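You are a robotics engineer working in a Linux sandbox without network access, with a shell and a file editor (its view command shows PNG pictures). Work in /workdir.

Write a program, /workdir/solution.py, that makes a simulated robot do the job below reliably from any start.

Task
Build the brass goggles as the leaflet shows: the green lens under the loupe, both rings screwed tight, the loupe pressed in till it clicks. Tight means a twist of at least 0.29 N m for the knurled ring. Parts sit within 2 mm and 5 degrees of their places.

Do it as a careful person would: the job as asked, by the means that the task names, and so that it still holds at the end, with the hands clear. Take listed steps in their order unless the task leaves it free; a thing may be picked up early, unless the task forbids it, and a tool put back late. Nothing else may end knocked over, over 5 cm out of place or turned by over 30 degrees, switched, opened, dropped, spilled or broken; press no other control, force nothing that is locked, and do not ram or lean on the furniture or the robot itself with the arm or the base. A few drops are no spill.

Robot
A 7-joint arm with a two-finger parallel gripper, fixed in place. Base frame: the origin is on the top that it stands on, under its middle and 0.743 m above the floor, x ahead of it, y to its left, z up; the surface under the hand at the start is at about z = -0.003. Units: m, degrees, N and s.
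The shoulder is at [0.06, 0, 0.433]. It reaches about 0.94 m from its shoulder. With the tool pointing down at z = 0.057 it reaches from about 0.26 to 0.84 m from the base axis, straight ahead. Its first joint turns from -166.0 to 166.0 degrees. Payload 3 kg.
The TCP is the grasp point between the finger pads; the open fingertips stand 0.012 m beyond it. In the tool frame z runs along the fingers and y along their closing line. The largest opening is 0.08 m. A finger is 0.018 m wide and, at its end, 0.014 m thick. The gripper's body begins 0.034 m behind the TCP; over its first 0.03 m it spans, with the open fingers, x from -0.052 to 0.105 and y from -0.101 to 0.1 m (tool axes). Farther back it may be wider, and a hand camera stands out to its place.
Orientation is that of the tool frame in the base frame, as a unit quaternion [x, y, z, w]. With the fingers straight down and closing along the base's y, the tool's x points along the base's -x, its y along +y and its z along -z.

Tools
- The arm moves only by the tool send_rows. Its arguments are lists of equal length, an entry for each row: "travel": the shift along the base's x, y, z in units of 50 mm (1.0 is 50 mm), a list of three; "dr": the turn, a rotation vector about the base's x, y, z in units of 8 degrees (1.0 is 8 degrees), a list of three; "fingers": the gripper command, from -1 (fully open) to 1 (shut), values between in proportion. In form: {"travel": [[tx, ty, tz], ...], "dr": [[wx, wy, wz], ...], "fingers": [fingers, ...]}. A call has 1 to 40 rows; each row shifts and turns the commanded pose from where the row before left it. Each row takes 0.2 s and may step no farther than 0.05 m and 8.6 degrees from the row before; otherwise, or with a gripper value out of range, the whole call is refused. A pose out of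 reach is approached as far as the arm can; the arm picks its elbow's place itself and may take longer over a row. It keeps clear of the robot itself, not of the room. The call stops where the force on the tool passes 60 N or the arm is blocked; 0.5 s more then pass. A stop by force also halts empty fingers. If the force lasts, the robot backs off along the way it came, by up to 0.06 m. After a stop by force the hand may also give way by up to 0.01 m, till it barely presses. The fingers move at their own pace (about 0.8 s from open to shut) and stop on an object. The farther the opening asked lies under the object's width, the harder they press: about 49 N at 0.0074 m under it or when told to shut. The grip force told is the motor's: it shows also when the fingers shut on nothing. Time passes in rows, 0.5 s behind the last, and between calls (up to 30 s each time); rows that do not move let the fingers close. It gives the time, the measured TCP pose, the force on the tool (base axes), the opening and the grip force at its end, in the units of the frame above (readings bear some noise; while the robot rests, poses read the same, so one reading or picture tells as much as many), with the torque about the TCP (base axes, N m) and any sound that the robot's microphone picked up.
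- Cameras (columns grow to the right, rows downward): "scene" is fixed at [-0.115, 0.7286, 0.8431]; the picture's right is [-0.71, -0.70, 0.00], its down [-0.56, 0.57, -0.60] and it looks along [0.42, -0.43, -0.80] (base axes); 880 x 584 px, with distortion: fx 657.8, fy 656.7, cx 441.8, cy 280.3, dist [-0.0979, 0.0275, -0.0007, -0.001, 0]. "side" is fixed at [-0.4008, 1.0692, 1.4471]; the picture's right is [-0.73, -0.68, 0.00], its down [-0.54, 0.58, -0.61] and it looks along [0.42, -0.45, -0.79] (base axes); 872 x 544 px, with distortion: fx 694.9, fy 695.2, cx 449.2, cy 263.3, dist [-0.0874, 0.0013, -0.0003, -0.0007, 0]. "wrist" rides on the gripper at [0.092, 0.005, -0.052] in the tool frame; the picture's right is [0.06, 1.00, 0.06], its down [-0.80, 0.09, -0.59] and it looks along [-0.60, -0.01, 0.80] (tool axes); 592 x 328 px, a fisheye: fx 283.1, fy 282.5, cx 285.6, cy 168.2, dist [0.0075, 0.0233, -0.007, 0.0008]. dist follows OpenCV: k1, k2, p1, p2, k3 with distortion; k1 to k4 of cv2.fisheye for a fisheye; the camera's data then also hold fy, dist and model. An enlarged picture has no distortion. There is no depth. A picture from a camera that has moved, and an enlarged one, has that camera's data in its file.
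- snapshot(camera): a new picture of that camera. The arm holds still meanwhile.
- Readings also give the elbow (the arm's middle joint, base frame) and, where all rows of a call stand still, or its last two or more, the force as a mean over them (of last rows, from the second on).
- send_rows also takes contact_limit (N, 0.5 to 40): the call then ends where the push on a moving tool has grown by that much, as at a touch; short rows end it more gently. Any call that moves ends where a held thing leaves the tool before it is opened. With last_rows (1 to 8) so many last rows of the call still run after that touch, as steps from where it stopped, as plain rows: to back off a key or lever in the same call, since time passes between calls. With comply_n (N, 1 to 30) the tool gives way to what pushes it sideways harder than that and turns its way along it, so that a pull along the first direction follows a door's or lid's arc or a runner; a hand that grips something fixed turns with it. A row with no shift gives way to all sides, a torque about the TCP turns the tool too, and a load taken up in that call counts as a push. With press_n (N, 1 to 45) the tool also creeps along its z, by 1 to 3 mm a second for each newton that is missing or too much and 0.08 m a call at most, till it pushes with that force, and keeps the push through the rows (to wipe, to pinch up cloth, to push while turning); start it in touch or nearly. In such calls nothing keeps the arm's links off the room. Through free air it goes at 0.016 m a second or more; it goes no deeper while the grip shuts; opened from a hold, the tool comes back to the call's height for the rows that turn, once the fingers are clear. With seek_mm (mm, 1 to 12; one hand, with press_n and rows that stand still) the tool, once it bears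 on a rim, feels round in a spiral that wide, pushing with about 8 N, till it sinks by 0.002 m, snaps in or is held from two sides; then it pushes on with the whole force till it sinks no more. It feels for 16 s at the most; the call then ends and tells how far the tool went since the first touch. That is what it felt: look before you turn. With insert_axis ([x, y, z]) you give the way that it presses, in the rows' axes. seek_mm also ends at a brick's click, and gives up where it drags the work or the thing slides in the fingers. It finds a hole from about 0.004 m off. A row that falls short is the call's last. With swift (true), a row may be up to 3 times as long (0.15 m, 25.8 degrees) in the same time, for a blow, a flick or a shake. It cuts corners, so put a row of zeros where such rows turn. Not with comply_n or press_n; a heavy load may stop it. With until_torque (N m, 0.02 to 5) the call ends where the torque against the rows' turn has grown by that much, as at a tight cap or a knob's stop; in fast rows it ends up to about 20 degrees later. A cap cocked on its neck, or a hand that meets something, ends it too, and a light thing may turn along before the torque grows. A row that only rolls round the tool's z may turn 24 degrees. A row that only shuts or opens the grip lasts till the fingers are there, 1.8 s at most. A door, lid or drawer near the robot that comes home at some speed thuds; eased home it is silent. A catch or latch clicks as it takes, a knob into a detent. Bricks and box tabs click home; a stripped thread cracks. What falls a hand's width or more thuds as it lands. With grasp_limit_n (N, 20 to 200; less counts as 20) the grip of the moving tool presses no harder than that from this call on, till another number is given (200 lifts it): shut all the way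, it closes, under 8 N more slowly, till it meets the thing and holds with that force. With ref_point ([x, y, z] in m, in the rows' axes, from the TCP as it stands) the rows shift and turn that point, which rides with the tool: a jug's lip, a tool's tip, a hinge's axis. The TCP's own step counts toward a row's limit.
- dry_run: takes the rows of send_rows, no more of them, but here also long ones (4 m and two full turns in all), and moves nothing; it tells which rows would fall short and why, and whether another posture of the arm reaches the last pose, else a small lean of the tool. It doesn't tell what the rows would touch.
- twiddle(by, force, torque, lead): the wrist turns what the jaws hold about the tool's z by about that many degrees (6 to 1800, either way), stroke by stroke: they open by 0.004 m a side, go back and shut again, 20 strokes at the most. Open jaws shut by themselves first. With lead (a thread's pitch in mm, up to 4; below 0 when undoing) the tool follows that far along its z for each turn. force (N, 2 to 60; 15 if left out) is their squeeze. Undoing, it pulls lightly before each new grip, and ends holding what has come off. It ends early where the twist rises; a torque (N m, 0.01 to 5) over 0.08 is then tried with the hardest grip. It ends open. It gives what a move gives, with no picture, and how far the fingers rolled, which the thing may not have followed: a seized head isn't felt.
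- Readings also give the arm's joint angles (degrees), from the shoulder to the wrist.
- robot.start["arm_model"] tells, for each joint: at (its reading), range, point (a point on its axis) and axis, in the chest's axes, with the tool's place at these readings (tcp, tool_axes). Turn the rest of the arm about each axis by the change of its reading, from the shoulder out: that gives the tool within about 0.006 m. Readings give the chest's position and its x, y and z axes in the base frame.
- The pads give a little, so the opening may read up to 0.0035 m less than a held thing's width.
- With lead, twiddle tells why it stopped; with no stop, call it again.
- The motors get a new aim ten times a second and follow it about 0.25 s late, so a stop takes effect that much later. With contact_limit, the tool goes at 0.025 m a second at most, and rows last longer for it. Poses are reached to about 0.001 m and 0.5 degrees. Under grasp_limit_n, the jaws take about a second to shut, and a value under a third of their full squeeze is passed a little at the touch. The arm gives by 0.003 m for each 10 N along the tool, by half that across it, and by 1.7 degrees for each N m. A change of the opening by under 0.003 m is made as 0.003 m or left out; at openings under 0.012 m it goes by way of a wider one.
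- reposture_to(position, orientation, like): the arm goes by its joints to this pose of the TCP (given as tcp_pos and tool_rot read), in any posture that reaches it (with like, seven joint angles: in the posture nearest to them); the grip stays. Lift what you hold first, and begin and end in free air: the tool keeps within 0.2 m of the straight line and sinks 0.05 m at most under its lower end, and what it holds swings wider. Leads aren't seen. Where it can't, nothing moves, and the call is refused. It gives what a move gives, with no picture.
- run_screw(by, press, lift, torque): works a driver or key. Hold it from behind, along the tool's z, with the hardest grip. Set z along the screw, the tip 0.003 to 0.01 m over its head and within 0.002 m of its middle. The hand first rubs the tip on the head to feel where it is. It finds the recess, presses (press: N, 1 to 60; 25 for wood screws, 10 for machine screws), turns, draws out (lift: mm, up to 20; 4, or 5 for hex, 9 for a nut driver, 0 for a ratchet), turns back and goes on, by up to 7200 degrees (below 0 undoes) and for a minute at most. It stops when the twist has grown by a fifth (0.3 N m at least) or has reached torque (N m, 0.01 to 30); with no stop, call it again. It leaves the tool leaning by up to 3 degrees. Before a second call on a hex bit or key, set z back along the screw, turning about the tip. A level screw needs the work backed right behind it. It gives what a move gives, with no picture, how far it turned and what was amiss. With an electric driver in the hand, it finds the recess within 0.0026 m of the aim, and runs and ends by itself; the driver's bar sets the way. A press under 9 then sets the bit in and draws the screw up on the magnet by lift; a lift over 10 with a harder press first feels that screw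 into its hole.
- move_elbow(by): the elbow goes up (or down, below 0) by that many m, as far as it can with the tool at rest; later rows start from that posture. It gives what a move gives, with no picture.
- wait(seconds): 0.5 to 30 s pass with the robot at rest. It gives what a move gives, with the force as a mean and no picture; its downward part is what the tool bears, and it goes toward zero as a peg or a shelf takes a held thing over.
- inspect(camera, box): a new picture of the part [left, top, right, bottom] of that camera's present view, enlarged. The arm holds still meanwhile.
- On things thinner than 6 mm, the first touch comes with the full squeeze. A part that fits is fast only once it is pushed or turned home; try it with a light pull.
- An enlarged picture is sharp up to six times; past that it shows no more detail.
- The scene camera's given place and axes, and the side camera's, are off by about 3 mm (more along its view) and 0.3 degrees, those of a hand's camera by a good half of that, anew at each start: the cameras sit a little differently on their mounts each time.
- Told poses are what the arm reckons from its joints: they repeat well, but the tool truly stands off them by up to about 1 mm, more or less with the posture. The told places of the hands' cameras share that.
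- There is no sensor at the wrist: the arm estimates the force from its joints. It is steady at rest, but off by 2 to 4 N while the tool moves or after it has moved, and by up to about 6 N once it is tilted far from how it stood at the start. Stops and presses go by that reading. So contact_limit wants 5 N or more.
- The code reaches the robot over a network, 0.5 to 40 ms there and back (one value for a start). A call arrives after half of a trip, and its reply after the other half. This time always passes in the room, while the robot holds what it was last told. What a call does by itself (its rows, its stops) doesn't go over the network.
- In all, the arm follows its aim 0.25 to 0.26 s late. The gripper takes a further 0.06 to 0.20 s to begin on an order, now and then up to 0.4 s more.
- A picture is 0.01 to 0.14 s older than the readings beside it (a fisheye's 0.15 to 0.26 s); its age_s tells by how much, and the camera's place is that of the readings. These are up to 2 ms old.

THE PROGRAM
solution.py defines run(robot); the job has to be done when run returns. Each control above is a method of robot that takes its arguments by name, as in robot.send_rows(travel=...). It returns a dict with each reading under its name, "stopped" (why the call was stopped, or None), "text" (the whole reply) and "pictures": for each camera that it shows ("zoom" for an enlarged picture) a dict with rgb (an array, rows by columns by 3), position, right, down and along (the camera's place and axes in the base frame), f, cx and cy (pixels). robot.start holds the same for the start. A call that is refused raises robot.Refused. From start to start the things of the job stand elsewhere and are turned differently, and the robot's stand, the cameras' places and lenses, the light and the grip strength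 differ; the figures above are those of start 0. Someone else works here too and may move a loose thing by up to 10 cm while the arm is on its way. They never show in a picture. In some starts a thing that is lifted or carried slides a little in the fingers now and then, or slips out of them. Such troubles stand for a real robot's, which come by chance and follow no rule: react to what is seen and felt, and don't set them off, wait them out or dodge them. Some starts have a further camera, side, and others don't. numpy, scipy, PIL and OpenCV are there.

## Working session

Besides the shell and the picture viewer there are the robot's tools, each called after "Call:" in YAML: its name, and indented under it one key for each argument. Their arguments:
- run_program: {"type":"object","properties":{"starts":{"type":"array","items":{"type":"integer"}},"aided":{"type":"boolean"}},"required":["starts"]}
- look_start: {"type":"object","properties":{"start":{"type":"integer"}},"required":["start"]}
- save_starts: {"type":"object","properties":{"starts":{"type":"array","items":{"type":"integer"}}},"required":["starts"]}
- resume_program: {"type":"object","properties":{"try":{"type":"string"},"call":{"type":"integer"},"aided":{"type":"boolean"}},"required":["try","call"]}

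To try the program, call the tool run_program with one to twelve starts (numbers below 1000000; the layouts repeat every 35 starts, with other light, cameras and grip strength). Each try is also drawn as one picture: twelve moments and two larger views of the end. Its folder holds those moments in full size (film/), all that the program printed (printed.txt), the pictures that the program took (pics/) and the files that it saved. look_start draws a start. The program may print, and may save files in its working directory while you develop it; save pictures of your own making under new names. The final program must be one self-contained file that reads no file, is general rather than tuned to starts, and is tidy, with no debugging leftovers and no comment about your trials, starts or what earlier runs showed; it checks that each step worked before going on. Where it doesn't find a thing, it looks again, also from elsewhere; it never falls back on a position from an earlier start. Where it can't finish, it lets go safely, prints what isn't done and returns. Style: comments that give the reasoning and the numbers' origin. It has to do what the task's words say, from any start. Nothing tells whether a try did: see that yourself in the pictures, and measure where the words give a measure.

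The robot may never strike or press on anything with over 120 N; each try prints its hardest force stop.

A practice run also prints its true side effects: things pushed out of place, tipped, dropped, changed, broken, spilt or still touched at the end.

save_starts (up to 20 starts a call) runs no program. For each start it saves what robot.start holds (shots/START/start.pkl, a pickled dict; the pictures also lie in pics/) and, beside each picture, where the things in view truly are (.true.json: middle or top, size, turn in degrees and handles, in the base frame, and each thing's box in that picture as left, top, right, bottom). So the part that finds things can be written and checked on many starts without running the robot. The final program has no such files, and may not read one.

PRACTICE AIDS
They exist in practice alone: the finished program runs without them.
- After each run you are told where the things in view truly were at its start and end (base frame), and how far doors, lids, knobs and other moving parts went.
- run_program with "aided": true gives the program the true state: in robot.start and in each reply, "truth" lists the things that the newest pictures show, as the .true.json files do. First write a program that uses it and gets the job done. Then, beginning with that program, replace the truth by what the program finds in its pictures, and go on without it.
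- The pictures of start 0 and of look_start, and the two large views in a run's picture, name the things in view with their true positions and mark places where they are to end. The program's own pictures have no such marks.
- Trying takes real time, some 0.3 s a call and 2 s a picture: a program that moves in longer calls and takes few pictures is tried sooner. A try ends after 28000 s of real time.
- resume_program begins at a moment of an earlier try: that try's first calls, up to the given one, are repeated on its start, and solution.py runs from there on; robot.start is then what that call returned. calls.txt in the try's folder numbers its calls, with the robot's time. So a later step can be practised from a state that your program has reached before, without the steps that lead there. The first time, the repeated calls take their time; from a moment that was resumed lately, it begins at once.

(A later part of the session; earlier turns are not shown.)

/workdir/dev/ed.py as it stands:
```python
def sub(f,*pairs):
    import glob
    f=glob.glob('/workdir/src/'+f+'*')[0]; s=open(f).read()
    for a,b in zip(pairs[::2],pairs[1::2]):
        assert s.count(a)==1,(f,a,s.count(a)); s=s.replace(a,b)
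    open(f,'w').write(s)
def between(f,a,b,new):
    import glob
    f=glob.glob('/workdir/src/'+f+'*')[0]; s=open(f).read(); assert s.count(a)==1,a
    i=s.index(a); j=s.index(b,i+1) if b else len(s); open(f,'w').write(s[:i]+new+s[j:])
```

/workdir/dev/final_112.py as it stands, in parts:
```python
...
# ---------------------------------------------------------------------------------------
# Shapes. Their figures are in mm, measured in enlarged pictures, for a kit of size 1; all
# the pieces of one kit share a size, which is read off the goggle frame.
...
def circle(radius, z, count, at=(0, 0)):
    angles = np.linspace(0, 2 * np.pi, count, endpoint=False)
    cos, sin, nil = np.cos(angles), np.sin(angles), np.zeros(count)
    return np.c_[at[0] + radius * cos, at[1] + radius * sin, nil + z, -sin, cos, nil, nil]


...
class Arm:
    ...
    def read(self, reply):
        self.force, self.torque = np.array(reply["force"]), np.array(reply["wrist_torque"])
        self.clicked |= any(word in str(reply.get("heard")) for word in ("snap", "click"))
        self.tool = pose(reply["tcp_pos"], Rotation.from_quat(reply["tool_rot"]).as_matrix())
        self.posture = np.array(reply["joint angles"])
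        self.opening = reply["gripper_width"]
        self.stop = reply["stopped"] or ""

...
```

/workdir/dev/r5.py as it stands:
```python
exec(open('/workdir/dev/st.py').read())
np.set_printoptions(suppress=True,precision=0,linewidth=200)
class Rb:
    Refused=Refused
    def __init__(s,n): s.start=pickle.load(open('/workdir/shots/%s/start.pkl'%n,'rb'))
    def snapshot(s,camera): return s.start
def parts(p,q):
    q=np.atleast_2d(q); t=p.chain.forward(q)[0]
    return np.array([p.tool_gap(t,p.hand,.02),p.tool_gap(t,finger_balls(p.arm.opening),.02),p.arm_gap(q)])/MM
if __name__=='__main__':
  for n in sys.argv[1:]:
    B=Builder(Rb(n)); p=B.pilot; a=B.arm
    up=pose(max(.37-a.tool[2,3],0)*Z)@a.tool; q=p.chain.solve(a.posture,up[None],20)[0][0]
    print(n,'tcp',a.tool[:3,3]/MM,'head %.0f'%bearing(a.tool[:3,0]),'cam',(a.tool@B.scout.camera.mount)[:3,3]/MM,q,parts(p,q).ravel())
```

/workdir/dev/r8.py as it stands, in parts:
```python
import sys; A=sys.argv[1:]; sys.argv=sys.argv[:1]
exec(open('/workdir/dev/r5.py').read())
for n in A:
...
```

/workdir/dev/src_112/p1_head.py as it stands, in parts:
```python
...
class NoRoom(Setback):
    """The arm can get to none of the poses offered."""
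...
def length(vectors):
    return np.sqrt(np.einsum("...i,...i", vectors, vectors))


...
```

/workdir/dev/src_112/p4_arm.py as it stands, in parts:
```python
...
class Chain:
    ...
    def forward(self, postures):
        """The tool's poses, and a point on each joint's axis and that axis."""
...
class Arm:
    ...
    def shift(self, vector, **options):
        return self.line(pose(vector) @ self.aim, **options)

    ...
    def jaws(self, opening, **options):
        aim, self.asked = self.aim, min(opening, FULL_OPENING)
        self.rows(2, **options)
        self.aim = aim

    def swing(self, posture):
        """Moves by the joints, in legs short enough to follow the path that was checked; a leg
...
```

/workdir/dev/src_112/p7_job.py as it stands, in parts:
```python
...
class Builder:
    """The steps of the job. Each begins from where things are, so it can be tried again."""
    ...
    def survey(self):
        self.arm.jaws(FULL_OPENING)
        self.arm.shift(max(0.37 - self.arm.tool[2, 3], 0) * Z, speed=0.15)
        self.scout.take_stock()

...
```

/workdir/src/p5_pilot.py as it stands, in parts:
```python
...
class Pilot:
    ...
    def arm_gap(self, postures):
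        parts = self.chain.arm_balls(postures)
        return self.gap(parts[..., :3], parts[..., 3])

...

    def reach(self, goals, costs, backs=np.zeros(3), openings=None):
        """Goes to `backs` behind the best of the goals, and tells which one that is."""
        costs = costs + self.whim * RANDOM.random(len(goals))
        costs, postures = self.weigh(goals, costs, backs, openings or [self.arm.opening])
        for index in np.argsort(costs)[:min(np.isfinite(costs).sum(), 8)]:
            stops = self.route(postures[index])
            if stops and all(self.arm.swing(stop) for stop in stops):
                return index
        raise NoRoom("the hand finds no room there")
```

Call:
run_program:
  starts: [404]

```text
start 404: the program ran to its end; ended at 13 s after 15 calls; force stops 0; side effects: none; picture: runs/116_start404/film.png
truly, at the start (base frame, m): red lens middle [0.315, 0.257, -0.001], turned 53.0 degrees; lens guard middle [0.187, 0.382, -0.003], turned -168.0 degrees; green lens middle [0.129, 0.596, -0.001], turned 108.0 degrees; lens guard middle [0.421, 0.378, -0.003], turned 31.0 degrees; knurled ring middle [0.319, 0.749, 0.001], turned 101.0 degrees; knurled ring middle [0.318, 0.148, 0.001], turned 115.0 degrees; clip-on loupe middle [0.381, 0.258, 0.002], turned -30.0 degrees
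truly, at the end (base frame, m): red lens middle [0.315, 0.257, -0.001], turned 53.0 degrees; lens guard middle [0.187, 0.382, -0.003], turned -168.0 degrees; green lens middle [0.129, 0.596, -0.001], turned 108.0 degrees; lens guard middle [0.421, 0.378, -0.003], turned 31.0 degrees; knurled ring middle [0.319, 0.749, 0.001], turned 101.0 degrees; knurled ring middle [0.318, 0.148, 0.001], turned 115.0 degrees; clip-on loupe middle [0.381, 0.258, 0.002], turned -30.0 degrees; goggle frame middle [0.291, 0.45, 0.016], turned -88.0 degrees
would fall short: row 2, 3, 4, 5, 6 (row 2: the arm would meet the robot's body; short by 0.05 m and 0.0 degrees; another posture of the arm reaches the last pose)
0 [-0.0582, 0.3282, 0.2826] [2.9, 0.0, -0.1] [42.0, -57.2, 75.4, 158.8, 64.3, 64.7, 64.7] [-0.1821, -0.111, 0.622] None
1 [-0.0425, 0.3281, 0.2831] [0.6, 0.0, -0.1] [38.7, -63.5, 76.2, 159.1, 67.7, 70.2, 60.2] [-0.204, -0.109, 0.5911] None
2 [-0.0276, 0.3279, 0.2829] [-0.4, -0.2, -1.1] [33.6, -76.9, 78.0, 159.1, 74.2, 82.1, 54.3] [-0.2379, -0.1009, 0.5219] None
3 [-0.0224, 0.3275, 0.2829] [0.0, 0.0, -0.1] [32.6, -78.9, 78.1, 159.2, 75.1, 83.9, 53.0] [-0.242, -0.0973, 0.5101] None
4 [-0.0224, 0.3275, 0.2829] [-0.1, -0.1, -0.1] [32.6, -78.9, 78.1, 159.2, 75.1, 83.9, 53.0] [-0.242, -0.0973, 0.5101] None
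5 [-0.0224, 0.3275, 0.2829] [-0.1, -0.1, -0.1] [32.6, -78.9, 78.1, 159.2, 75.1, 83.9, 53.0] [-0.242, -0.0973, 0.5101] None
6 [-0.0224, 0.3275, 0.2829] [0.0, 0.0, -0.1] [32.6, -78.9, 78.1, 159.2, 75.1, 83.9, 53.0] [-0.242, -0.0973, 0.5101] None
7 [-0.0224, 0.3275, 0.2829] [-0.2, -0.1, -0.1] [32.6, -78.9, 78.1, 159.2, 75.1, 83.9, 53.0] [-0.242, -0.0973, 0.5101] None
8 [-0.0224, 0.3275, 0.2829] [-0.1, -0.1, -0.1] [32.6, -78.9, 78.1, 159.2, 75.1, 83.9, 53.0] [-0.242, -0.0973, 0.5101] None
9 [-0.0224, 0.3275, 0.2829] [-0.2, -0.1, -0.1] [32.6, -78.9, 78.1, 159.2, 75.1, 83.9, 53.0] [-0.242, -0.0973, 0.5101] None
10 [-0.0224, 0.3275, 0.2829] [-0.1, -0.1, -0.1] [32.6, -78.9, 78.1, 159.2, 75.1, 83.9, 53.0] [-0.242, -0.0973, 0.5101] None
11 [-0.0224, 0.3275, 0.2829] [-0.2, -0.1, -0.1] [32.6, -78.9, 78.1, 159.2, 75.1, 83.9, 53.0] [-0.242, -0.0973, 0.5101] None
12 [-0.0224, 0.3275, 0.2829] [0.0, -0.1, 0.0] [32.6, -78.9, 78.1, 159.2, 75.1, 83.9, 53.0] [-0.242, -0.0973, 0.5101] None
13 [-0.0224, 0.3275, 0.2829] [-0.1, 0.0, 0.0] [32.6, -78.9, 78.1, 159.2, 75.1, 83.9, 53.0] [-0.242, -0.0973, 0.5101] None
```

```bash
cd /workdir; cat > solution.py <<'E'
import numpy as np
def run(robot):
    print(robot.start['arm_model']['range'])
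    for p in [(.1,.35,.37),(.3,.3,.4),(.1,.5,.5),(-.1,.55,.4),(-.2,.5,.5),(.3,.3,.7)]:
      for like in [None,[60,0,0,130,0,45,60]]:
        try:
            r=robot.reposture_to(position=list(p),orientation=[0,1,0,0],**({'like':like} if like else {}))
            print(p,like,r['tcp_pos'],r['joint angles'],r['elbow'],r['stopped'],r['time_s']); return
        except robot.Refused as e: print(p,like,str(e)[:200])
E
```

```text
(no output)
```

Call:
run_program:
  starts: [404]

```text
start 404: the program ran to its end; ended at 3 s after 9 calls; force stops 0; side effects: none; picture: runs/117_start404/film.png
truly, at the start (base frame, m): red lens middle [0.315, 0.257, -0.001], turned 53.0 degrees; lens guard middle [0.187, 0.382, -0.003], turned -168.0 degrees; green lens middle [0.129, 0.596, -0.001], turned 108.0 degrees; lens guard middle [0.421, 0.378, -0.003], turned 31.0 degrees; knurled ring middle [0.319, 0.749, 0.001], turned 101.0 degrees; knurled ring middle [0.318, 0.148, 0.001], turned 115.0 degrees; clip-on loupe middle [0.381, 0.258, 0.002], turned -30.0 degrees
truly, at the end (base frame, m): red lens middle [0.315, 0.257, -0.001], turned 53.0 degrees; lens guard middle [0.187, 0.382, -0.003], turned -168.0 degrees; green lens middle [0.129, 0.596, -0.001], turned 108.0 degrees; lens guard middle [0.421, 0.378, -0.003], turned 31.0 degrees; knurled ring middle [0.319, 0.749, 0.001], turned 101.0 degrees; knurled ring middle [0.318, 0.148, 0.001], turned 115.0 degrees; clip-on loupe middle [0.381, 0.258, 0.002], turned -30.0 degrees
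[[-164.0, 164.0], [-99.0, 99.0], [-164.0, 164.0], [6.0, 174.0], [-164.0, 164.0], [-33.0, 179.0], [-209.0, 119.0]]
(0.1, 0.35, 0.37) None it found no way there; nothing moved
(0.1, 0.35, 0.37) [60, 0, 0, 130, 0, 45, 60] it found no way there; nothing moved
(0.3, 0.3, 0.4) None it found no way there; nothing moved
(0.3, 0.3, 0.4) [60, 0, 0, 130, 0, 45, 60] it found no way there; nothing moved
(0.1, 0.5, 0.5) None it found no way there; nothing moved
(0.1, 0.5, 0.5) [60, 0, 0, 130, 0, 45, 60] it found no way there; nothing moved
(-0.1, 0.55, 0.4) None it found no way there; nothing moved
(-0.1, 0.55, 0.4) [60, 0, 0, 130, 0, 45, 60] it found no way there; nothing moved
(-0.2, 0.5, 0.5) None [-0.2004, 0.5, 0.4999] [-3.0, -86.4, 57.7, 100.7, 79.0, 121.0, 72.2] [-0.2479, 0.086, 0.4968] None 2.5
```

```bash
cd /workdir && cp dev/final_112.py solution.py; cat > dev/r9.py <<'E'
import sys; A=sys.argv[1:]; sys.argv=sys.argv[:1]
exec(open('/workdir/dev/r5.py').read())
import os
ims=[]
for n in sorted(os.listdir('/workdir/shots'),key=int):
    s=Rb(n).start['pictures']
    if 'side' not in s: continue
    c=s['side']; R=np.array([c['right'],c['down'],c['along']])
    P=np.array([(-.16,.17,z) for z in np.arange(.1,1.31,.1)])
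    Q=(P-c['position'])@R.T
    if (Q[:,2]<.1).any(): continue
    uv=cv2.projectPoints(Q,np.zeros(3),np.zeros(3),np.array([[c['f'],0,c['cx']],[0,c['fy'],c['cy']],[0,0,1]]),np.array(c['dist'],float))[0][:,0]
    h,w=c['rgb'].shape[:2]; ok=(uv[:,0]>0)&(uv[:,0]<w)&(uv[:,1]>0)&(uv[:,1]<h)
    im=c['rgb'][...,::-1].copy()
    for (u,v),p in zip(uv[ok],P[ok]): cv2.circle(im,(int(u),int(v)),2,(0,0,255),-1); cv2.putText(im,'%.1f'%p[2],(int(u)+5,int(v)),0,.45,(0,255,255),1)
    ims.append((np.cumprod(ok).sum(),n,im))
ims.sort(key=lambda t:-t[0]); print([(a,b) for a,b,_ in ims[:8]])
cv2.imwrite('/workdir/my/m.png',ims[0][2])
E
python3 dev/r9.py
```

```text
[(np.int64(10), '8'), (np.int64(10), '19'), (np.int64(10), '121'), (np.int64(10), '1057'), (np.int64(9), '0'), (np.int64(9), '16'), (np.int64(9), '28'), (np.int64(9), '31')]
```

View /workdir/my/m.png

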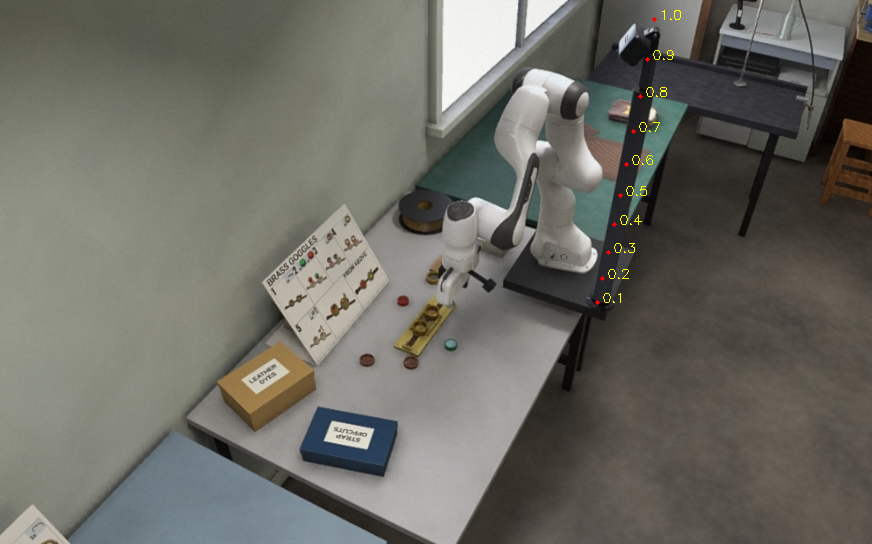

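```bash
cd /workdir && cat > dev/r10.py <<'E'
import sys; A=sys.argv[1:]; sys.argv=sys.argv[:1]
exec(open('/workdir/dev/r5.py').read())
for n in A:
  B=Builder(Rb(n)); p=B.pilot; a=B.arm
  for j4 in (90,70,50):
    q=a.posture.copy(); print(n,j4,q)
    for ch in ({3:j4},{2:0,4:0},{1:-20,3:135,5:65}):
        g=q.copy(); g[list(ch)]=list(ch.values()); path=np.linspace(q,g,12); q=g
        G=parts(p,path); t=p.chain.forward(path)[0][:,:3,3]
        print('  hand',G[:2].min(0),'arm',G[2]); print('     r',length(t[:,:2]-(.06,0))/MM,'z',t[:,2]/MM, t[-1]/MM)
E
python3 dev/r10.py 404
```

```text
404 90 [ 45. -51.  74. 158.  60.  60.  70.]
  hand [36. 33. 41. 57. 76. 82. 86. 86. 86. 86. 86. 86.] arm [-95. -99. -85. -63. -40. -18.   4.  26.  47.  69.  76.  76.]
     r [354. 399. 442. 482. 519. 553. 584. 611. 636. 657. 674. 689.] z [283. 312. 344. 378. 415. 453. 492. 532. 573. 614. 653. 692.] [-558.  304.  692.]
  hand [ 86.  86.  77.  39.   3. -39. -86. -66.  -7.  54.  86.  86.] arm [ 76.  76.  56.  23. -12. -54. -77. -59. -53. -13.  38.  76.]
     r [689. 658. 622. 579. 531. 478. 422. 364. 306. 254. 216. 201.] z [ 692.  750.  806.  861.  912.  959. 1001. 1036. 1065. 1086. 1098. 1102.] [ 201.  143. 1102.]
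  hand [86. 86. 86. 86. 86. 86. 86. 86. 86. 86. 86. 86.] arm [76. 76. 76. 76. 76. 76. 76. 76. 76. 76. 76. 76.]
     r [201. 260. 313. 359. 398. 428. 451. 465. 471. 468. 458. 440.] z [1102. 1059. 1010.  956.  898.  837.  774.  710.  646.  583.  522.  464.] [369. 314. 464.]
404 70 [ 45. -51.  74. 158.  60.  60.  70.]
  hand [36. 35. 50. 74. 83. 86. 86. 86. 86. 86. 86. 86.] arm [-95. -97. -72. -43. -14.  14.  42.  70.  76.  76.  76.  76.]
     r [354. 412. 466. 515. 559. 597. 630. 657. 680. 697. 711. 721.] z [283. 321. 364. 410. 459. 511. 563. 615. 667. 716. 762. 804.] [-641.  166.  804.]
  hand [ 86.  86.  86.  86.  86.  38. -15. -60. -53. -14.  48.  86.] arm [76. 76. 76. 76. 76. 63. 51. 54. 65. 69. 76. 76.]
     r [721. 684. 640. 590. 534. 472. 403. 330. 253. 173.  93.  38.] z [ 804.  860.  915.  969. 1020. 1067. 1109. 1145. 1174. 1196. 1209. 1213.] [  87.   27. 1213.]
  hand [86. 86. 86. 86. 86. 86. 86. 86. 86. 86. 86. 86.] arm [76. 76. 76. 76. 76. 76. 76. 76. 76. 76. 76. 76.]
     r [ 38. 128. 210. 284. 347. 399. 439. 465. 478. 478. 465. 440.] z [1213. 1179. 1134. 1078. 1012.  940.  862.  781.  698.  617.  538.  464.] [369. 314. 464.]
404 50 [ 45. -51.  74. 158.  60.  60.  70.]
  hand [36. 37. 60. 81. 86. 86. 86. 86. 86. 86. 86. 86.] arm [-95. -93. -59. -23.  12.  46.  76.  76.  76.  76.  76.  76.]
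     r [354. 425. 489. 545. 594. 634. 666. 691. 708. 721. 729. 734.] z [283. 330. 384. 443. 506. 570. 634. 696. 754. 806. 851. 887.] [-674.   -8.  887.]
  hand [86. 86. 86. 86. 86. 86. 86. 80. 73. 86. 86. 86.] arm [76. 76. 76. 76. 76. 76. 76. 76. 76. 76. 76. 76.]
     r [734. 698. 655. 606. 552. 492. 428. 361. 292. 227. 175. 153.] z [ 887.  936.  986. 1034. 1081. 1125. 1164. 1197. 1225. 1245. 1257. 1261.] [ -47. -109. 1261.]
  hand [86. 86. 86. 86. 86. 86. 86. 86. 86. 86. 86. 86.] arm [76. 76. 76. 76. 76. 76. 76. 76. 76. 76. 76. 76.]
     r [153.  36.  77. 181. 273. 351. 413. 456. 481. 486. 472. 440.] z [1261. 1252. 1223. 1176. 1112. 1035.  947.  851.  751.  651.  554.  464.] [369. 314. 464.]
```

```bash
cd /workdir && python3 - <<'E'
exec(open('dev/ed.py').read())
sub('p5','''    def reach(self, goals,''','''    def unhook(self):
        """The arm may begin with the robot's pole in the crook of its forearm, deeper within
        the balls than it could get from outside. Then the elbow opens away from the pole, the
        arm rolls into its upright plane, and folds there till the fingers point down again."""
        posture = self.arm.posture.copy()
        if self.arm_gap(posture[None])[0] < -0.065:
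            for joints, angles in (([3], 50), ([2, 4], 0), ([1, 3, 5], (-30, 145, 65))):
                posture[joints] = angles
                if not self.arm.swing(posture.copy()):
                    raise NoRoom("the arm cannot get round the robot's pole")

    def reach(self, goals,''')
sub('p7','''        self.arm.jaws(FULL_OPENING)
        self.arm.shift(max(0.37''','''        self.arm.jaws(FULL_OPENING)
        self.pilot.unhook()
        self.arm.shift(max(0.37''')
E
cat dev/b.sh; cat dev/x2.py; dev/b.sh dev/x2.py
```

```text
#!/bin/bash
cd /workdir; cat src/p*.py "$@" dev/dbg.py > solution.py; python3 -c "import solution"

_steps=Builder.steps
Builder.steps=lambda self:[s for i,s in enumerate(_steps(self)) if i in (0,11)]
```

Call:
run_program:
  starts: [404,1013,1043]

```text
start 404: the program ran to its end; ended at 174 s after 96 calls; force stops 0; side effects: none; picture: runs/118_start404/film.png
truly, at the start (base frame, m): red lens middle [0.315, 0.257, -0.001], turned 53.0 degrees; lens guard middle [0.187, 0.382, -0.003], turned -168.0 degrees; green lens middle [0.129, 0.596, -0.001], turned 108.0 degrees; lens guard middle [0.421, 0.378, -0.003], turned 31.0 degrees; knurled ring middle [0.319, 0.749, 0.001], turned 101.0 degrees; knurled ring middle [0.318, 0.148, 0.001], turned 115.0 degrees; clip-on loupe middle [0.381, 0.258, 0.002], turned -30.0 degrees
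truly, at the end (base frame, m): red lens middle [0.315, 0.257, -0.001], turned 53.0 degrees; lens guard middle [0.187, 0.382, -0.003], turned -168.0 degrees; green lens middle [0.129, 0.596, -0.001], turned 108.0 degrees; lens guard middle [0.421, 0.378, -0.003], turned 31.0 degrees; knurled ring middle [0.319, 0.749, 0.001], turned 101.0 degrees; knurled ring middle [0.318, 0.148, 0.001], turned 115.0 degrees; clip-on loupe middle [0.381, 0.258, 0.002], turned -30.0 degrees; goggle frame middle [0.291, 0.45, 0.016], turned -88.0 degrees; leaflet middle [0.573, 0.54, 0.116], turned -87.0 degrees
The goggles are built.

start 1013: the program ran to its end; ended at 165 s after 92 calls; force stops 0; side effects: none; picture: runs/118_start1013/film.png
truly, at the start (base frame, m): red lens middle [0.312, 0.757, 0.001], turned 125.0 degrees; lens guard middle [0.434, 0.727, -0.002], turned -13.0 degrees; green lens middle [0.461, 0.59, 0.001], turned -137.0 degrees; lens guard middle [0.237, 0.39, -0.002], turned -96.0 degrees; knurled ring middle [0.227, 0.608, 0.002], turned -70.0 degrees; knurled ring middle [0.454, 0.37, 0.002], turned 105.0 degrees; clip-on loupe middle [0.282, 0.266, 0.003], turned 5.0 degrees
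truly, at the end (base frame, m): red lens middle [0.312, 0.757, 0.001], turned 125.0 degrees; lens guard middle [0.434, 0.727, -0.002], turned -13.0 degrees; green lens middle [0.461, 0.59, 0.001], turned -137.0 degrees; lens guard middle [0.237, 0.39, -0.002], turned -96.0 degrees; knurled ring middle [0.227, 0.608, 0.002], turned -70.0 degrees; knurled ring middle [0.454, 0.37, 0.002], turned 105.0 degrees; clip-on loupe middle [0.282, 0.266, 0.003], turned 5.0 degrees; goggle frame middle [0.335, 0.516, 0.017], turned -93.0 degrees; leaflet middle [0.626, 0.473, 0.127], turned -96.0 degrees
The goggles are built.

start 1043: the program ran to its end; ended at 181 s after 95 calls; force stops 0; side effects: none; picture: runs/118_start1043/film.png
truly, at the start (base frame, m): red lens middle [0.19, 0.477, 0.007], turned -145.0 degrees; lens guard middle [0.194, 0.366, 0.005], turned -49.0 degrees; green lens middle [0.263, 0.223, 0.007], turned 102.0 degrees; lens guard middle [0.368, 0.408, 0.005], turned -23.0 degrees; knurled ring middle [0.335, 0.751, 0.009], turned -115.0 degrees; knurled ring middle [0.367, 0.588, 0.009], turned 40.0 degrees; clip-on loupe middle [0.349, 0.032, 0.01], turned -88.0 degrees; goggle frame middle [0.299, 0.423, 0.024], turned -92.0 degrees
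truly, at the end (base frame, m): red lens middle [0.19, 0.477, 0.007], turned -145.0 degrees; lens guard middle [0.194, 0.366, 0.005], turned -49.0 degrees; green lens middle [0.263, 0.223, 0.007], turned 102.0 degrees; lens guard middle [0.368, 0.408, 0.005], turned -23.0 degrees; knurled ring middle [0.335, 0.751, 0.009], turned -115.0 degrees; knurled ring middle [0.367, 0.588, 0.009], turned 40.0 degrees; clip-on loupe middle [0.349, 0.032, 0.01], turned -88.0 degrees; goggle frame middle [0.299, 0.423, 0.024], turned -92.0 degrees; leaflet middle [0.586, 0.435, 0.139], turned -91.0 degrees
The goggles are built.
```

View /workdir/runs/118_start1013/film.png

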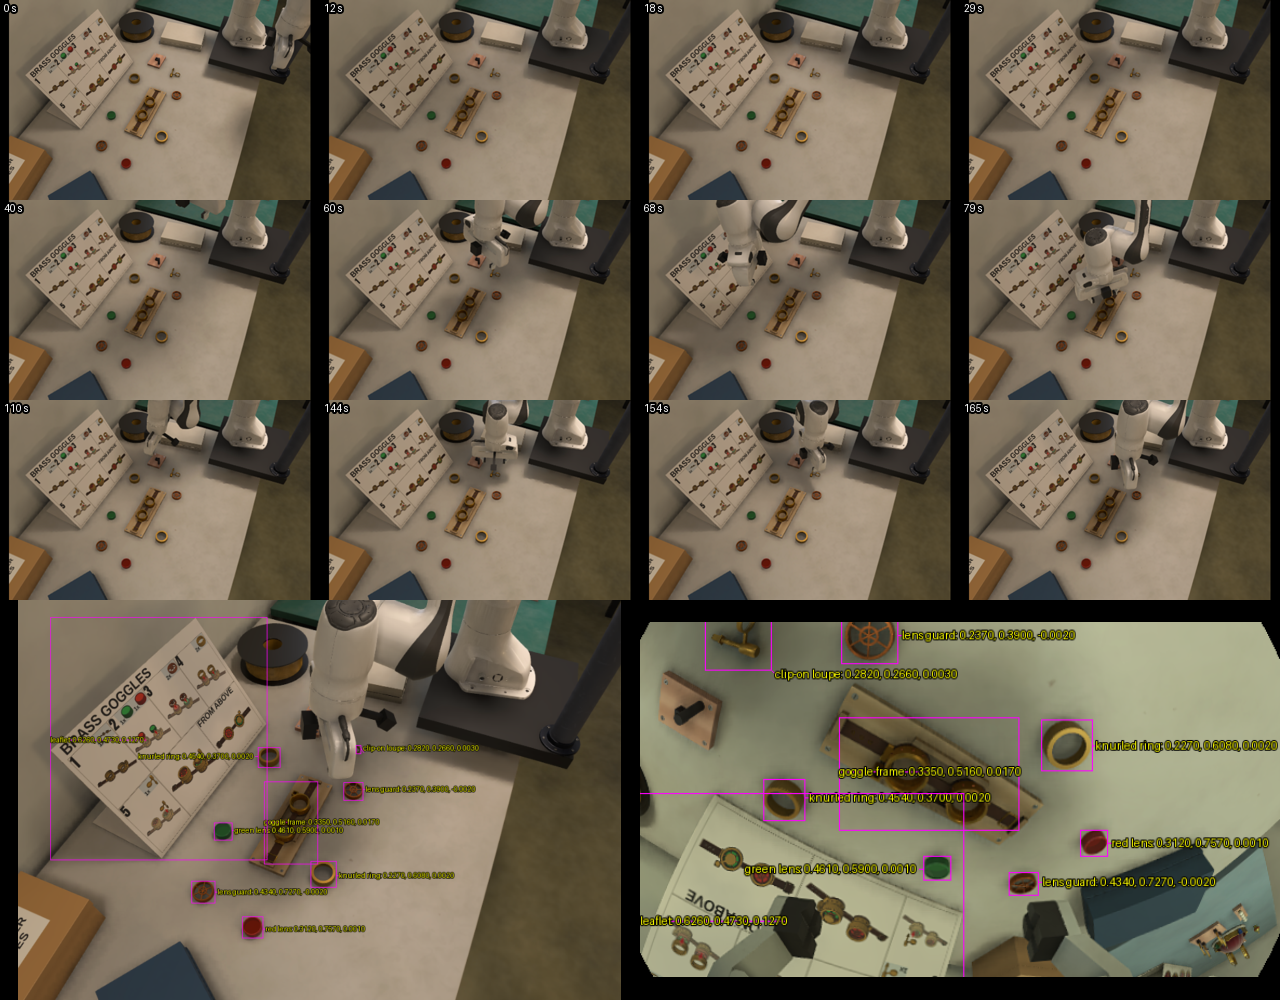

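```bash
cd /workdir && head -16 runs/118_start1013/calls.txt | cut -c1-220; cat src/p*.py > solution.py; awk 'length>100' solution.py; python3 -c "import solution"; md5sum solution.py; cp solution.py dev/final_119.py; cp -r src dev/src_119; cat dev/z1.py
```

```text
1 0.1 s snapshot
2 1.2 s send_rows
3 3.0 s reposture_to
4 4.8 s reposture_to
5 6.6 s reposture_to
6 8.3 s reposture_to
7 10.0 s reposture_to
8 12.1 s reposture_to
9 14.3 s reposture_to
10 15.0 s send_rows
11 16.7 s reposture_to
12 18.2 s reposture_to
13 19.3 s wait
14 19.3 s snapshot
15 20.7 s reposture_to
16 21.7 s wait
a931a4006349319d8baa522afef3b214  solution.py
# z1.py RUNNO : pictures round each search for a lost part (final builds) -> my/lost_K.png
import sys,glob,os,re,cv2,numpy as np
rows=[]
for d in sorted(glob.glob('runs/%s_start*'%sys.argv[1])):
    calls=[l.split() for l in open(d+'/calls.txt')]
    pc=[c for c in calls if c[3] in('snapshot','inspect')]
    fs=sorted(glob.glob(d+'/pics/*.png'),key=lambda f:int(os.path.basename(f).split('_')[0]))
    fs=fs[len(fs)-len(pc):]
    for i,c in enumerate(pc):
        if c[3]=='snapshot' and int(c[0])>60 and pc[i-1][3]!='snapshot':
            j=next((k for k in range(i,len(pc)) if pc[k][3]=='inspect'),i)
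            between=[x[3][:4] for x in calls[int(pc[i-1][0]):int(c[0])-1]]
            print(d,c[0],' '.join(between))
            ims=[]
            for k in (i-3,i-2,i-1,i,j):
                im=cv2.imread(fs[k]); s=240/im.shape[0]; im=cv2.resize(im,None,fx=s,fy=s,interpolation=cv2.INTER_AREA)
                w=440 if k==i else 280; o=np.zeros((240,w,3),np.uint8); o[:,:min(w,im.shape[1])]=im[:,:w]
                cv2.putText(o,'%s c%s'%(d[-3:],pc[k][0]),(3,14),0,.5,(0,255,255),1); ims.append(o)
            rows.append(np.hstack(ims))
for n in range(0,len(rows),5): cv2.imwrite('my/lost_%d.png'%(n//5),np.vstack(rows[n:n+5]))
```

Call:
run_program:
  starts: [409,410,412,413,414,415,416,417,418,419]

```text
start 409: the program ran to its end; ended at 973 s after 555 calls; force stops 0; side effects: none; picture: runs/119_start409/film.png
truly, at the start (base frame, m): red lens middle [0.566, 0.475, 0.008], turned -60.0 degrees; lens guard middle [0.761, 0.267, 0.005], turned 124.0 degrees; green lens middle [0.462, 0.038, 0.008], turned -70.0 degrees; lens guard middle [0.477, 0.266, 0.005], turned -151.0 degrees; knurled ring middle [0.634, 0.134, 0.009], turned 115.0 degrees; knurled ring middle [0.547, -0.071, 0.009], turned -58.0 degrees; clip-on loupe middle [0.35, -0.055, 0.01], turned -68.0 degrees; goggle frame middle [0.579, 0.192, 0.024], turned -133.0 degrees; rivet box middle [0.29, -0.181, 0.025], turned -40.0 degrees; leaflet middle [0.825, 0.009, 0.126], turned -134.0 degrees
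truly, at the end (base frame, m): red lens middle [0.602, 0.22, 0.036], turned -73.0 degrees; lens guard middle [0.602, 0.22, 0.041], turned 114.0 degrees; green lens middle [0.552, 0.169, 0.036], turned -42.0 degrees; lens guard middle [0.553, 0.169, 0.041], turned -131.0 degrees; knurled ring middle [0.552, 0.169, 0.04], turned -103.0 degrees; knurled ring middle [0.602, 0.22, 0.04], turned 103.0 degrees; clip-on loupe middle [0.553, 0.157, 0.043], turned -135.0 degrees; goggle frame middle [0.579, 0.193, 0.024], turned -134.0 degrees; leaflet middle [0.825, 0.009, 0.126], turned -134.0 degrees
The goggles are built.

start 410: the program ran to its end; ended at 1284 s after 689 calls; force stops 0; side effects: none; picture: runs/119_start410/film.png
truly, at the start (base frame, m): red lens middle [0.629, 0.051, 0.003], turned -138.0 degrees; lens guard middle [0.51, -0.017, 0.001], turned 163.0 degrees; green lens middle [0.422, 0.172, 0.003], turned -146.0 degrees; lens guard middle [0.339, 0.01, 0.001], turned -32.0 degrees; knurled ring middle [0.746, 0.272, 0.005], turned -59.0 degrees; knurled ring middle [0.714, 0.119, 0.005], turned 78.0 degrees; clip-on loupe middle [0.287, 0.051, 0.006], turned -113.0 degrees
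truly, at the end (base frame, m): red lens middle [0.568, 0.151, 0.035], turned -127.0 degrees; lens guard middle [0.568, 0.151, 0.041], turned -76.0 degrees; green lens middle [0.513, 0.093, 0.035], turned -147.0 degrees; lens guard middle [0.513, 0.093, 0.041], turned 46.0 degrees; knurled ring middle [0.513, 0.092, 0.04], turned 38.0 degrees; knurled ring middle [0.567, 0.151, 0.04], turned -155.0 degrees; clip-on loupe middle [0.513, 0.078, 0.044], turned -133.0 degrees; goggle frame middle [0.542, 0.12, 0.021], turned -133.0 degrees; leaflet middle [0.818, -0.027, 0.12], turned -134.0 degrees
The goggles are built.

start 412: the program ran to its end; ended at 930 s after 531 calls; force stops 0; side effects: none; picture: runs/119_start412/film.png
truly, at the start (base frame, m): red lens middle [-0.008, 0.506, 0.001], turned 111.0 degrees; lens guard middle [0.116, 0.549, -0.001], turned -67.0 degrees; green lens middle [0.216, 0.161, 0.001], turned 4.0 degrees; lens guard middle [0.123, 0.408, -0.001], turned 57.0 degrees; knurled ring middle [0.285, 0.454, 0.003], turned -162.0 degrees; knurled ring middle [0.347, 0.349, 0.003], turned -7.0 degrees; clip-on loupe middle [0.38, 0.238, 0.004], turned -133.0 degrees; goggle frame middle [0.213, 0.454, 0.017], turned -85.0 degrees
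truly, at the end (base frame, m): red lens middle [0.208, 0.49, 0.03], turned 84.0 degrees; lens guard middle [0.208, 0.49, 0.035], turned -85.0 degrees; green lens middle [0.214, 0.418, 0.03], turned 148.0 degrees; lens guard middle [0.214, 0.418, 0.035], turned 34.0 degrees; knurled ring middle [0.214, 0.418, 0.034], turned 49.0 degrees; knurled ring middle [0.208, 0.49, 0.034], turned -146.0 degrees; clip-on loupe middle [0.224, 0.41, 0.037], turned -85.0 degrees; goggle frame middle [0.214, 0.454, 0.017], turned -85.0 degrees; leaflet middle [0.49, 0.516, 0.121], turned -83.0 degrees
The goggles are built.

start 413: the program ran to its end; ended at 1004 s after 547 calls; force stops 0; side effects: none; picture: runs/119_start413/film.png
truly, at the start (base frame, m): red lens middle [0.19, 0.477, 0.007], turned -145.0 degrees; lens guard middle [0.194, 0.366, 0.005], turned -49.0 degrees; green lens middle [0.263, 0.223, 0.007], turned 102.0 degrees; lens guard middle [0.368, 0.408, 0.005], turned -23.0 degrees; knurled ring middle [0.335, 0.751, 0.009], turned -115.0 degrees; knurled ring middle [0.366, 0.588, 0.009], turned 40.0 degrees; clip-on loupe middle [0.352, 0.032, 0.01], turned -74.0 degrees; goggle frame middle [0.298, 0.423, 0.024], turned -92.0 degrees; leaflet middle [0.586, 0.436, 0.139], turned -91.0 degrees
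truly, at the end (base frame, m): red lens middle [0.298, 0.461, 0.037], turned -161.0 degrees; lens guard middle [0.294, 0.385, 0.043], turned -30.0 degrees; green lens middle [0.294, 0.385, 0.037], turned -173.0 degrees; lens guard middle [0.297, 0.461, 0.043], turned -30.0 degrees; knurled ring middle [0.297, 0.461, 0.042], turned 37.0 degrees; knurled ring middle [0.294, 0.385, 0.042], turned -172.0 degrees; clip-on loupe middle [0.303, 0.375, 0.045], turned -92.0 degrees; goggle frame middle [0.299, 0.423, 0.024], turned -92.0 degrees; leaflet middle [0.586, 0.436, 0.139], turned -91.0 degrees
The goggles are built.

start 414: the program ran to its end; ended at 1451 s after 773 calls; force stops 0; side effects: none; picture: runs/119_start414/film.png
truly, at the start (base frame, m): red lens middle [0.391, 0.279, 0.003], turned -153.0 degrees; lens guard middle [0.323, 0.729, 0.0], turned 176.0 degrees; green lens middle [0.489, 0.169, 0.003], turned 58.0 degrees; lens guard middle [0.276, 0.484, 0.0], turned -31.0 degrees; knurled ring middle [0.177, 0.52, 0.004], turned 71.0 degrees; knurled ring middle [0.245, 0.78, 0.004], turned -76.0 degrees; clip-on loupe middle [0.266, 0.219, 0.005], turned 160.0 degrees; goggle frame middle [0.359, 0.498, 0.019], turned -95.0 degrees; leaflet middle [0.615, 0.571, 0.119], turned -112.0 degrees
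truly, at the end (base frame, m): red lens middle [0.36, 0.534, 0.031], turned -107.0 degrees; lens guard middle [0.36, 0.534, 0.036], turned -155.0 degrees; green lens middle [0.353, 0.463, 0.031], turned 111.0 degrees; lens guard middle [0.353, 0.463, 0.036], turned -35.0 degrees; knurled ring middle [0.353, 0.463, 0.035], turned -90.0 degrees; knurled ring middle [0.36, 0.534, 0.035], turned -148.0 degrees; clip-on loupe middle [0.361, 0.453, 0.038], turned -97.0 degrees; goggle frame middle [0.359, 0.498, 0.019], turned -96.0 degrees; leaflet middle [0.615, 0.571, 0.119], turned -112.0 degrees
The goggles are built.

start 415: the program ran to its end; ended at 974 s after 525 calls; force stops 0; side effects: none; picture: runs/119_start415/film.png
truly, at the start (base frame, m): red lens middle [0.129, 0.532, 0.001], turned 48.0 degrees; lens guard middle [0.146, 0.311, -0.001], turned -90.0 degrees; green lens middle [0.35, 0.409, 0.001], turned 174.0 degrees; lens guard middle [0.251, 0.271, -0.001], turned -87.0 degrees; knurled ring middle [0.263, 0.731, 0.003], turned -82.0 degrees; knurled ring middle [0.164, 0.384, 0.003], turned 81.0 degrees; clip-on loupe middle [0.314, 0.267, 0.004], turned -156.0 degrees; goggle frame middle [0.279, 0.426, 0.017], turned -93.0 degrees
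truly, at the end (base frame, m): red lens middle [0.279, 0.461, 0.03], turned 43.0 degrees; lens guard middle [0.274, 0.389, 0.035], turned -35.0 degrees; green lens middle [0.274, 0.389, 0.03], turned 179.0 degrees; lens guard middle [0.279, 0.461, 0.035], turned -22.0 degrees; knurled ring middle [0.278, 0.461, 0.034], turned 157.0 degrees; knurled ring middle [0.274, 0.39, 0.034], turned -154.0 degrees; clip-on loupe middle [0.283, 0.38, 0.037], turned -94.0 degrees; goggle frame middle [0.279, 0.425, 0.017], turned -93.0 degrees; leaflet middle [0.548, 0.411, 0.131], turned -96.0 degrees
The goggles are built.

start 416: the program ran to its end; ended at 982 s after 563 calls; force stops 0; side effects: none; picture: runs/119_start416/film.png
truly, at the start (base frame, m): red lens middle [0.527, 0.239, 0.004], turned 102.0 degrees; lens guard middle [0.184, -0.045, 0.001], turned 36.0 degrees; green lens middle [0.61, 0.116, 0.004], turned -62.0 degrees; lens guard middle [0.527, 0.019, 0.001], turned 97.0 degrees; knurled ring middle [0.418, 0.316, 0.006], turned -159.0 degrees; knurled ring middle [0.712, 0.108, 0.006], turned 99.0 degrees; clip-on loupe middle [0.242, -0.212, 0.006], turned -24.0 degrees; goggle frame middle [0.437, 0.089, 0.022], turned -133.0 degrees; leaflet middle [0.584, -0.163, 0.12], turned -130.0 degrees
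truly, at the end (base frame, m): red lens middle [0.461, 0.118, 0.035], turned 71.0 degrees; lens guard middle [0.461, 0.118, 0.041], turned -136.0 degrees; green lens middle [0.407, 0.063, 0.035], turned -83.0 degrees; lens guard middle [0.407, 0.062, 0.041], turned 107.0 degrees; knurled ring middle [0.407, 0.062, 0.039], turned -87.0 degrees; knurled ring middle [0.461, 0.118, 0.039], turned -95.0 degrees; clip-on loupe middle [0.406, 0.049, 0.043], turned -130.0 degrees; goggle frame middle [0.436, 0.088, 0.022], turned -134.0 degrees; leaflet middle [0.584, -0.163, 0.12], turned -130.0 degrees
The goggles are built.

start 417: the program ran to its end; ended at 1032 s after 569 calls; force stops 0; side effects: none; picture: runs/119_start417/film.png
truly, at the start (base frame, m): red lens middle [0.038, -0.326, 0.008], turned -125.0 degrees; lens guard middle [0.154, -0.638, 0.005], turned 136.0 degrees; green lens middle [0.474, -0.574, 0.008], turned -99.0 degrees; lens guard middle [-0.006, -0.565, 0.005], turned -153.0 degrees; knurled ring middle [0.322, -0.774, 0.009], turned 106.0 degrees; knurled ring middle [0.06, -0.598, 0.009], turned 42.0 degrees; clip-on loupe middle [0.126, -0.335, 0.01], turned -24.0 degrees; leaflet middle [-0.026, -0.742, 0.133], turned 136.0 degrees; goggle frame middle [0.199, -0.547, 0.026], turned 139.0 degrees
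truly, at the end (base frame, m): red lens middle [0.233, -0.572, 0.04], turned -135.0 degrees; lens guard middle [0.171, -0.518, 0.046], turned 141.0 degrees; green lens middle [0.171, -0.518, 0.04], turned -120.0 degrees; lens guard middle [0.233, -0.572, 0.046], turned -101.0 degrees; knurled ring middle [0.233, -0.572, 0.045], turned -105.0 degrees; knurled ring middle [0.171, -0.518, 0.045], turned 89.0 degrees; clip-on loupe middle [0.157, -0.519, 0.048], turned 138.0 degrees; goggle frame middle [0.2, -0.547, 0.026], turned 139.0 degrees; leaflet middle [-0.026, -0.742, 0.133], turned 136.0 degrees
The goggles are built.

start 418: the program ran to its end; ended at 981 s after 570 calls; force stops 0; side effects: none; picture: runs/119_start418/film.png
truly, at the start (base frame, m): 
truly, at the end (base frame, m): red lens middle [0.335, 0.553, 0.029], turned 116.0 degrees; lens guard middle [0.335, 0.552, 0.035], turned 24.0 degrees; green lens middle [0.329, 0.48, 0.029], turned -139.0 degrees; lens guard middle [0.329, 0.48, 0.035], turned -94.0 degrees; knurled ring middle [0.329, 0.48, 0.033], turned 129.0 degrees; knurled ring middle [0.334, 0.552, 0.033], turned -26.0 degrees; clip-on loupe middle [0.337, 0.471, 0.037], turned -94.0 degrees; goggle frame middle [0.335, 0.516, 0.017], turned -94.0 degrees; leaflet middle [0.626, 0.473, 0.127], turned -96.0 degrees
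The goggles are built.

start 419: the program ran to its end; ended at 1018 s after 576 calls; force stops 0; side effects: none; picture: runs/119_start419/film.png
truly, at the start (base frame, m): red lens middle [0.23, 0.653, -0.001], turned 180.0 degrees; lens guard middle [0.217, 0.419, -0.004], turned -9.0 degrees; green lens middle [0.262, 0.353, -0.001], turned 18.0 degrees; lens guard middle [0.416, 0.246, -0.004], turned 131.0 degrees; knurled ring middle [0.451, 0.464, 0.001], turned 110.0 degrees; knurled ring middle [0.189, 0.351, 0.001], turned 143.0 degrees; clip-on loupe middle [0.327, 0.006, 0.002], turned 28.0 degrees; goggle frame middle [0.343, 0.381, 0.017], turned -95.0 degrees
truly, at the end (base frame, m): red lens middle [0.343, 0.422, 0.031], turned -160.0 degrees; lens guard middle [0.344, 0.422, 0.036], turned -35.0 degrees; green lens middle [0.336, 0.343, 0.031], turned 17.0 degrees; lens guard middle [0.335, 0.343, 0.036], turned 144.0 degrees; knurled ring middle [0.343, 0.422, 0.035], turned -136.0 degrees; knurled ring middle [0.335, 0.342, 0.035], turned -130.0 degrees; clip-on loupe middle [0.344, 0.332, 0.039], turned -96.0 degrees; goggle frame middle [0.342, 0.382, 0.017], turned -96.0 degrees; leaflet middle [0.638, 0.321, 0.12], turned -94.0 degrees
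The goggles are built.
```

```bash
cd /workdir && md5sum solution.py dev/final_119.py; rm -f my/lost_*.png; python3 dev/z1.py 119; ls my/lost_*; cat dev/z3.py; ls runs/119_start409 runs/119_start409/film; python3 - <<'E'
import glob,os,cv2,numpy as np
ims=[]
for d in sorted(glob.glob('runs/119_start*')):
    fs=sorted(glob.glob(d+'/pics/*.png'),key=lambda f:int(os.path.basename(f).split('_')[0]))
    im=cv2.imread(fs[-1]); im=cv2.resize(im,(320,300),interpolation=cv2.INTER_AREA); cv2.putText(im,d[-3:],(3,16),0,.6,(0,255,255),2); ims.append(im)
cv2.imwrite('my/ends119.png',np.vstack([np.hstack(ims[:5]),np.hstack(ims[5:])]))
E
```

```text
a931a4006349319d8baa522afef3b214  solution.py
a931a4006349319d8baa522afef3b214  dev/final_119.py
runs/119_start409 205 send send send send send send send send send wait send send send repo wait
runs/119_start410 196 wait send send send repo wait
runs/119_start410 519 repo wait send send repo wait
runs/119_start414 493 wait repo repo repo repo repo repo send send send repo repo repo wait
runs/119_start414 536 repo repo repo repo repo repo wait send send repo repo wait
runs/119_start414 587 send send send send send wait send send send repo wait
runs/119_start415 460 send send send send send send wait send send send repo wait
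runs/119_start417 145 send send send send wait send send send repo repo wait
runs/119_start419 143 send send send send wait send send send repo wait
my/lost_0.png
my/lost_1.png
# z3.py RUNDIR first last [RUNDIR first last ...] : the program's pictures between two calls -> my/m.png
import sys,glob,os,cv2,numpy as np
ims=[];A=sys.argv[1:]
for d,a,b in zip(A[::3],A[1::3],A[2::3]):
    calls=[l.split() for l in open(d+'/calls.txt')]
    pc=[c for c in calls if c[3] in('snapshot','inspect')]
    fs=sorted(glob.glob(d+'/pics/*.png'),key=lambda f:int(os.path.basename(f).split('_')[0]))[-len(pc):]
    for c,f in zip(pc,fs):
        if int(a)<=int(c[0])<=int(b):
            o=cv2.resize(cv2.imread(f),(200,200),interpolation=cv2.INTER_AREA); cv2.putText(o,'%s c%s'%(d[-3:],c[0]),(3,14),0,.5,(0,255,255),1); ims.append(o)
    while len(ims)%8: ims.append(0*ims[0])
cv2.imwrite('my/m.png',np.vstack([np.hstack(ims[i:i+8]) for i in range(0,len(ims),8)]))
runs/119_start409:
calls.txt
film
film.png
pics
printed.txt
solution.py

runs/119_start409/film:
00_0s.png
01_23s.png
02_67s.png
03_118s.png
04_174s.png
05_222s.png
06_311s.png
07_387s.png
08_488s.png
09_607s.png
10_848s.png
11_973s.png
```

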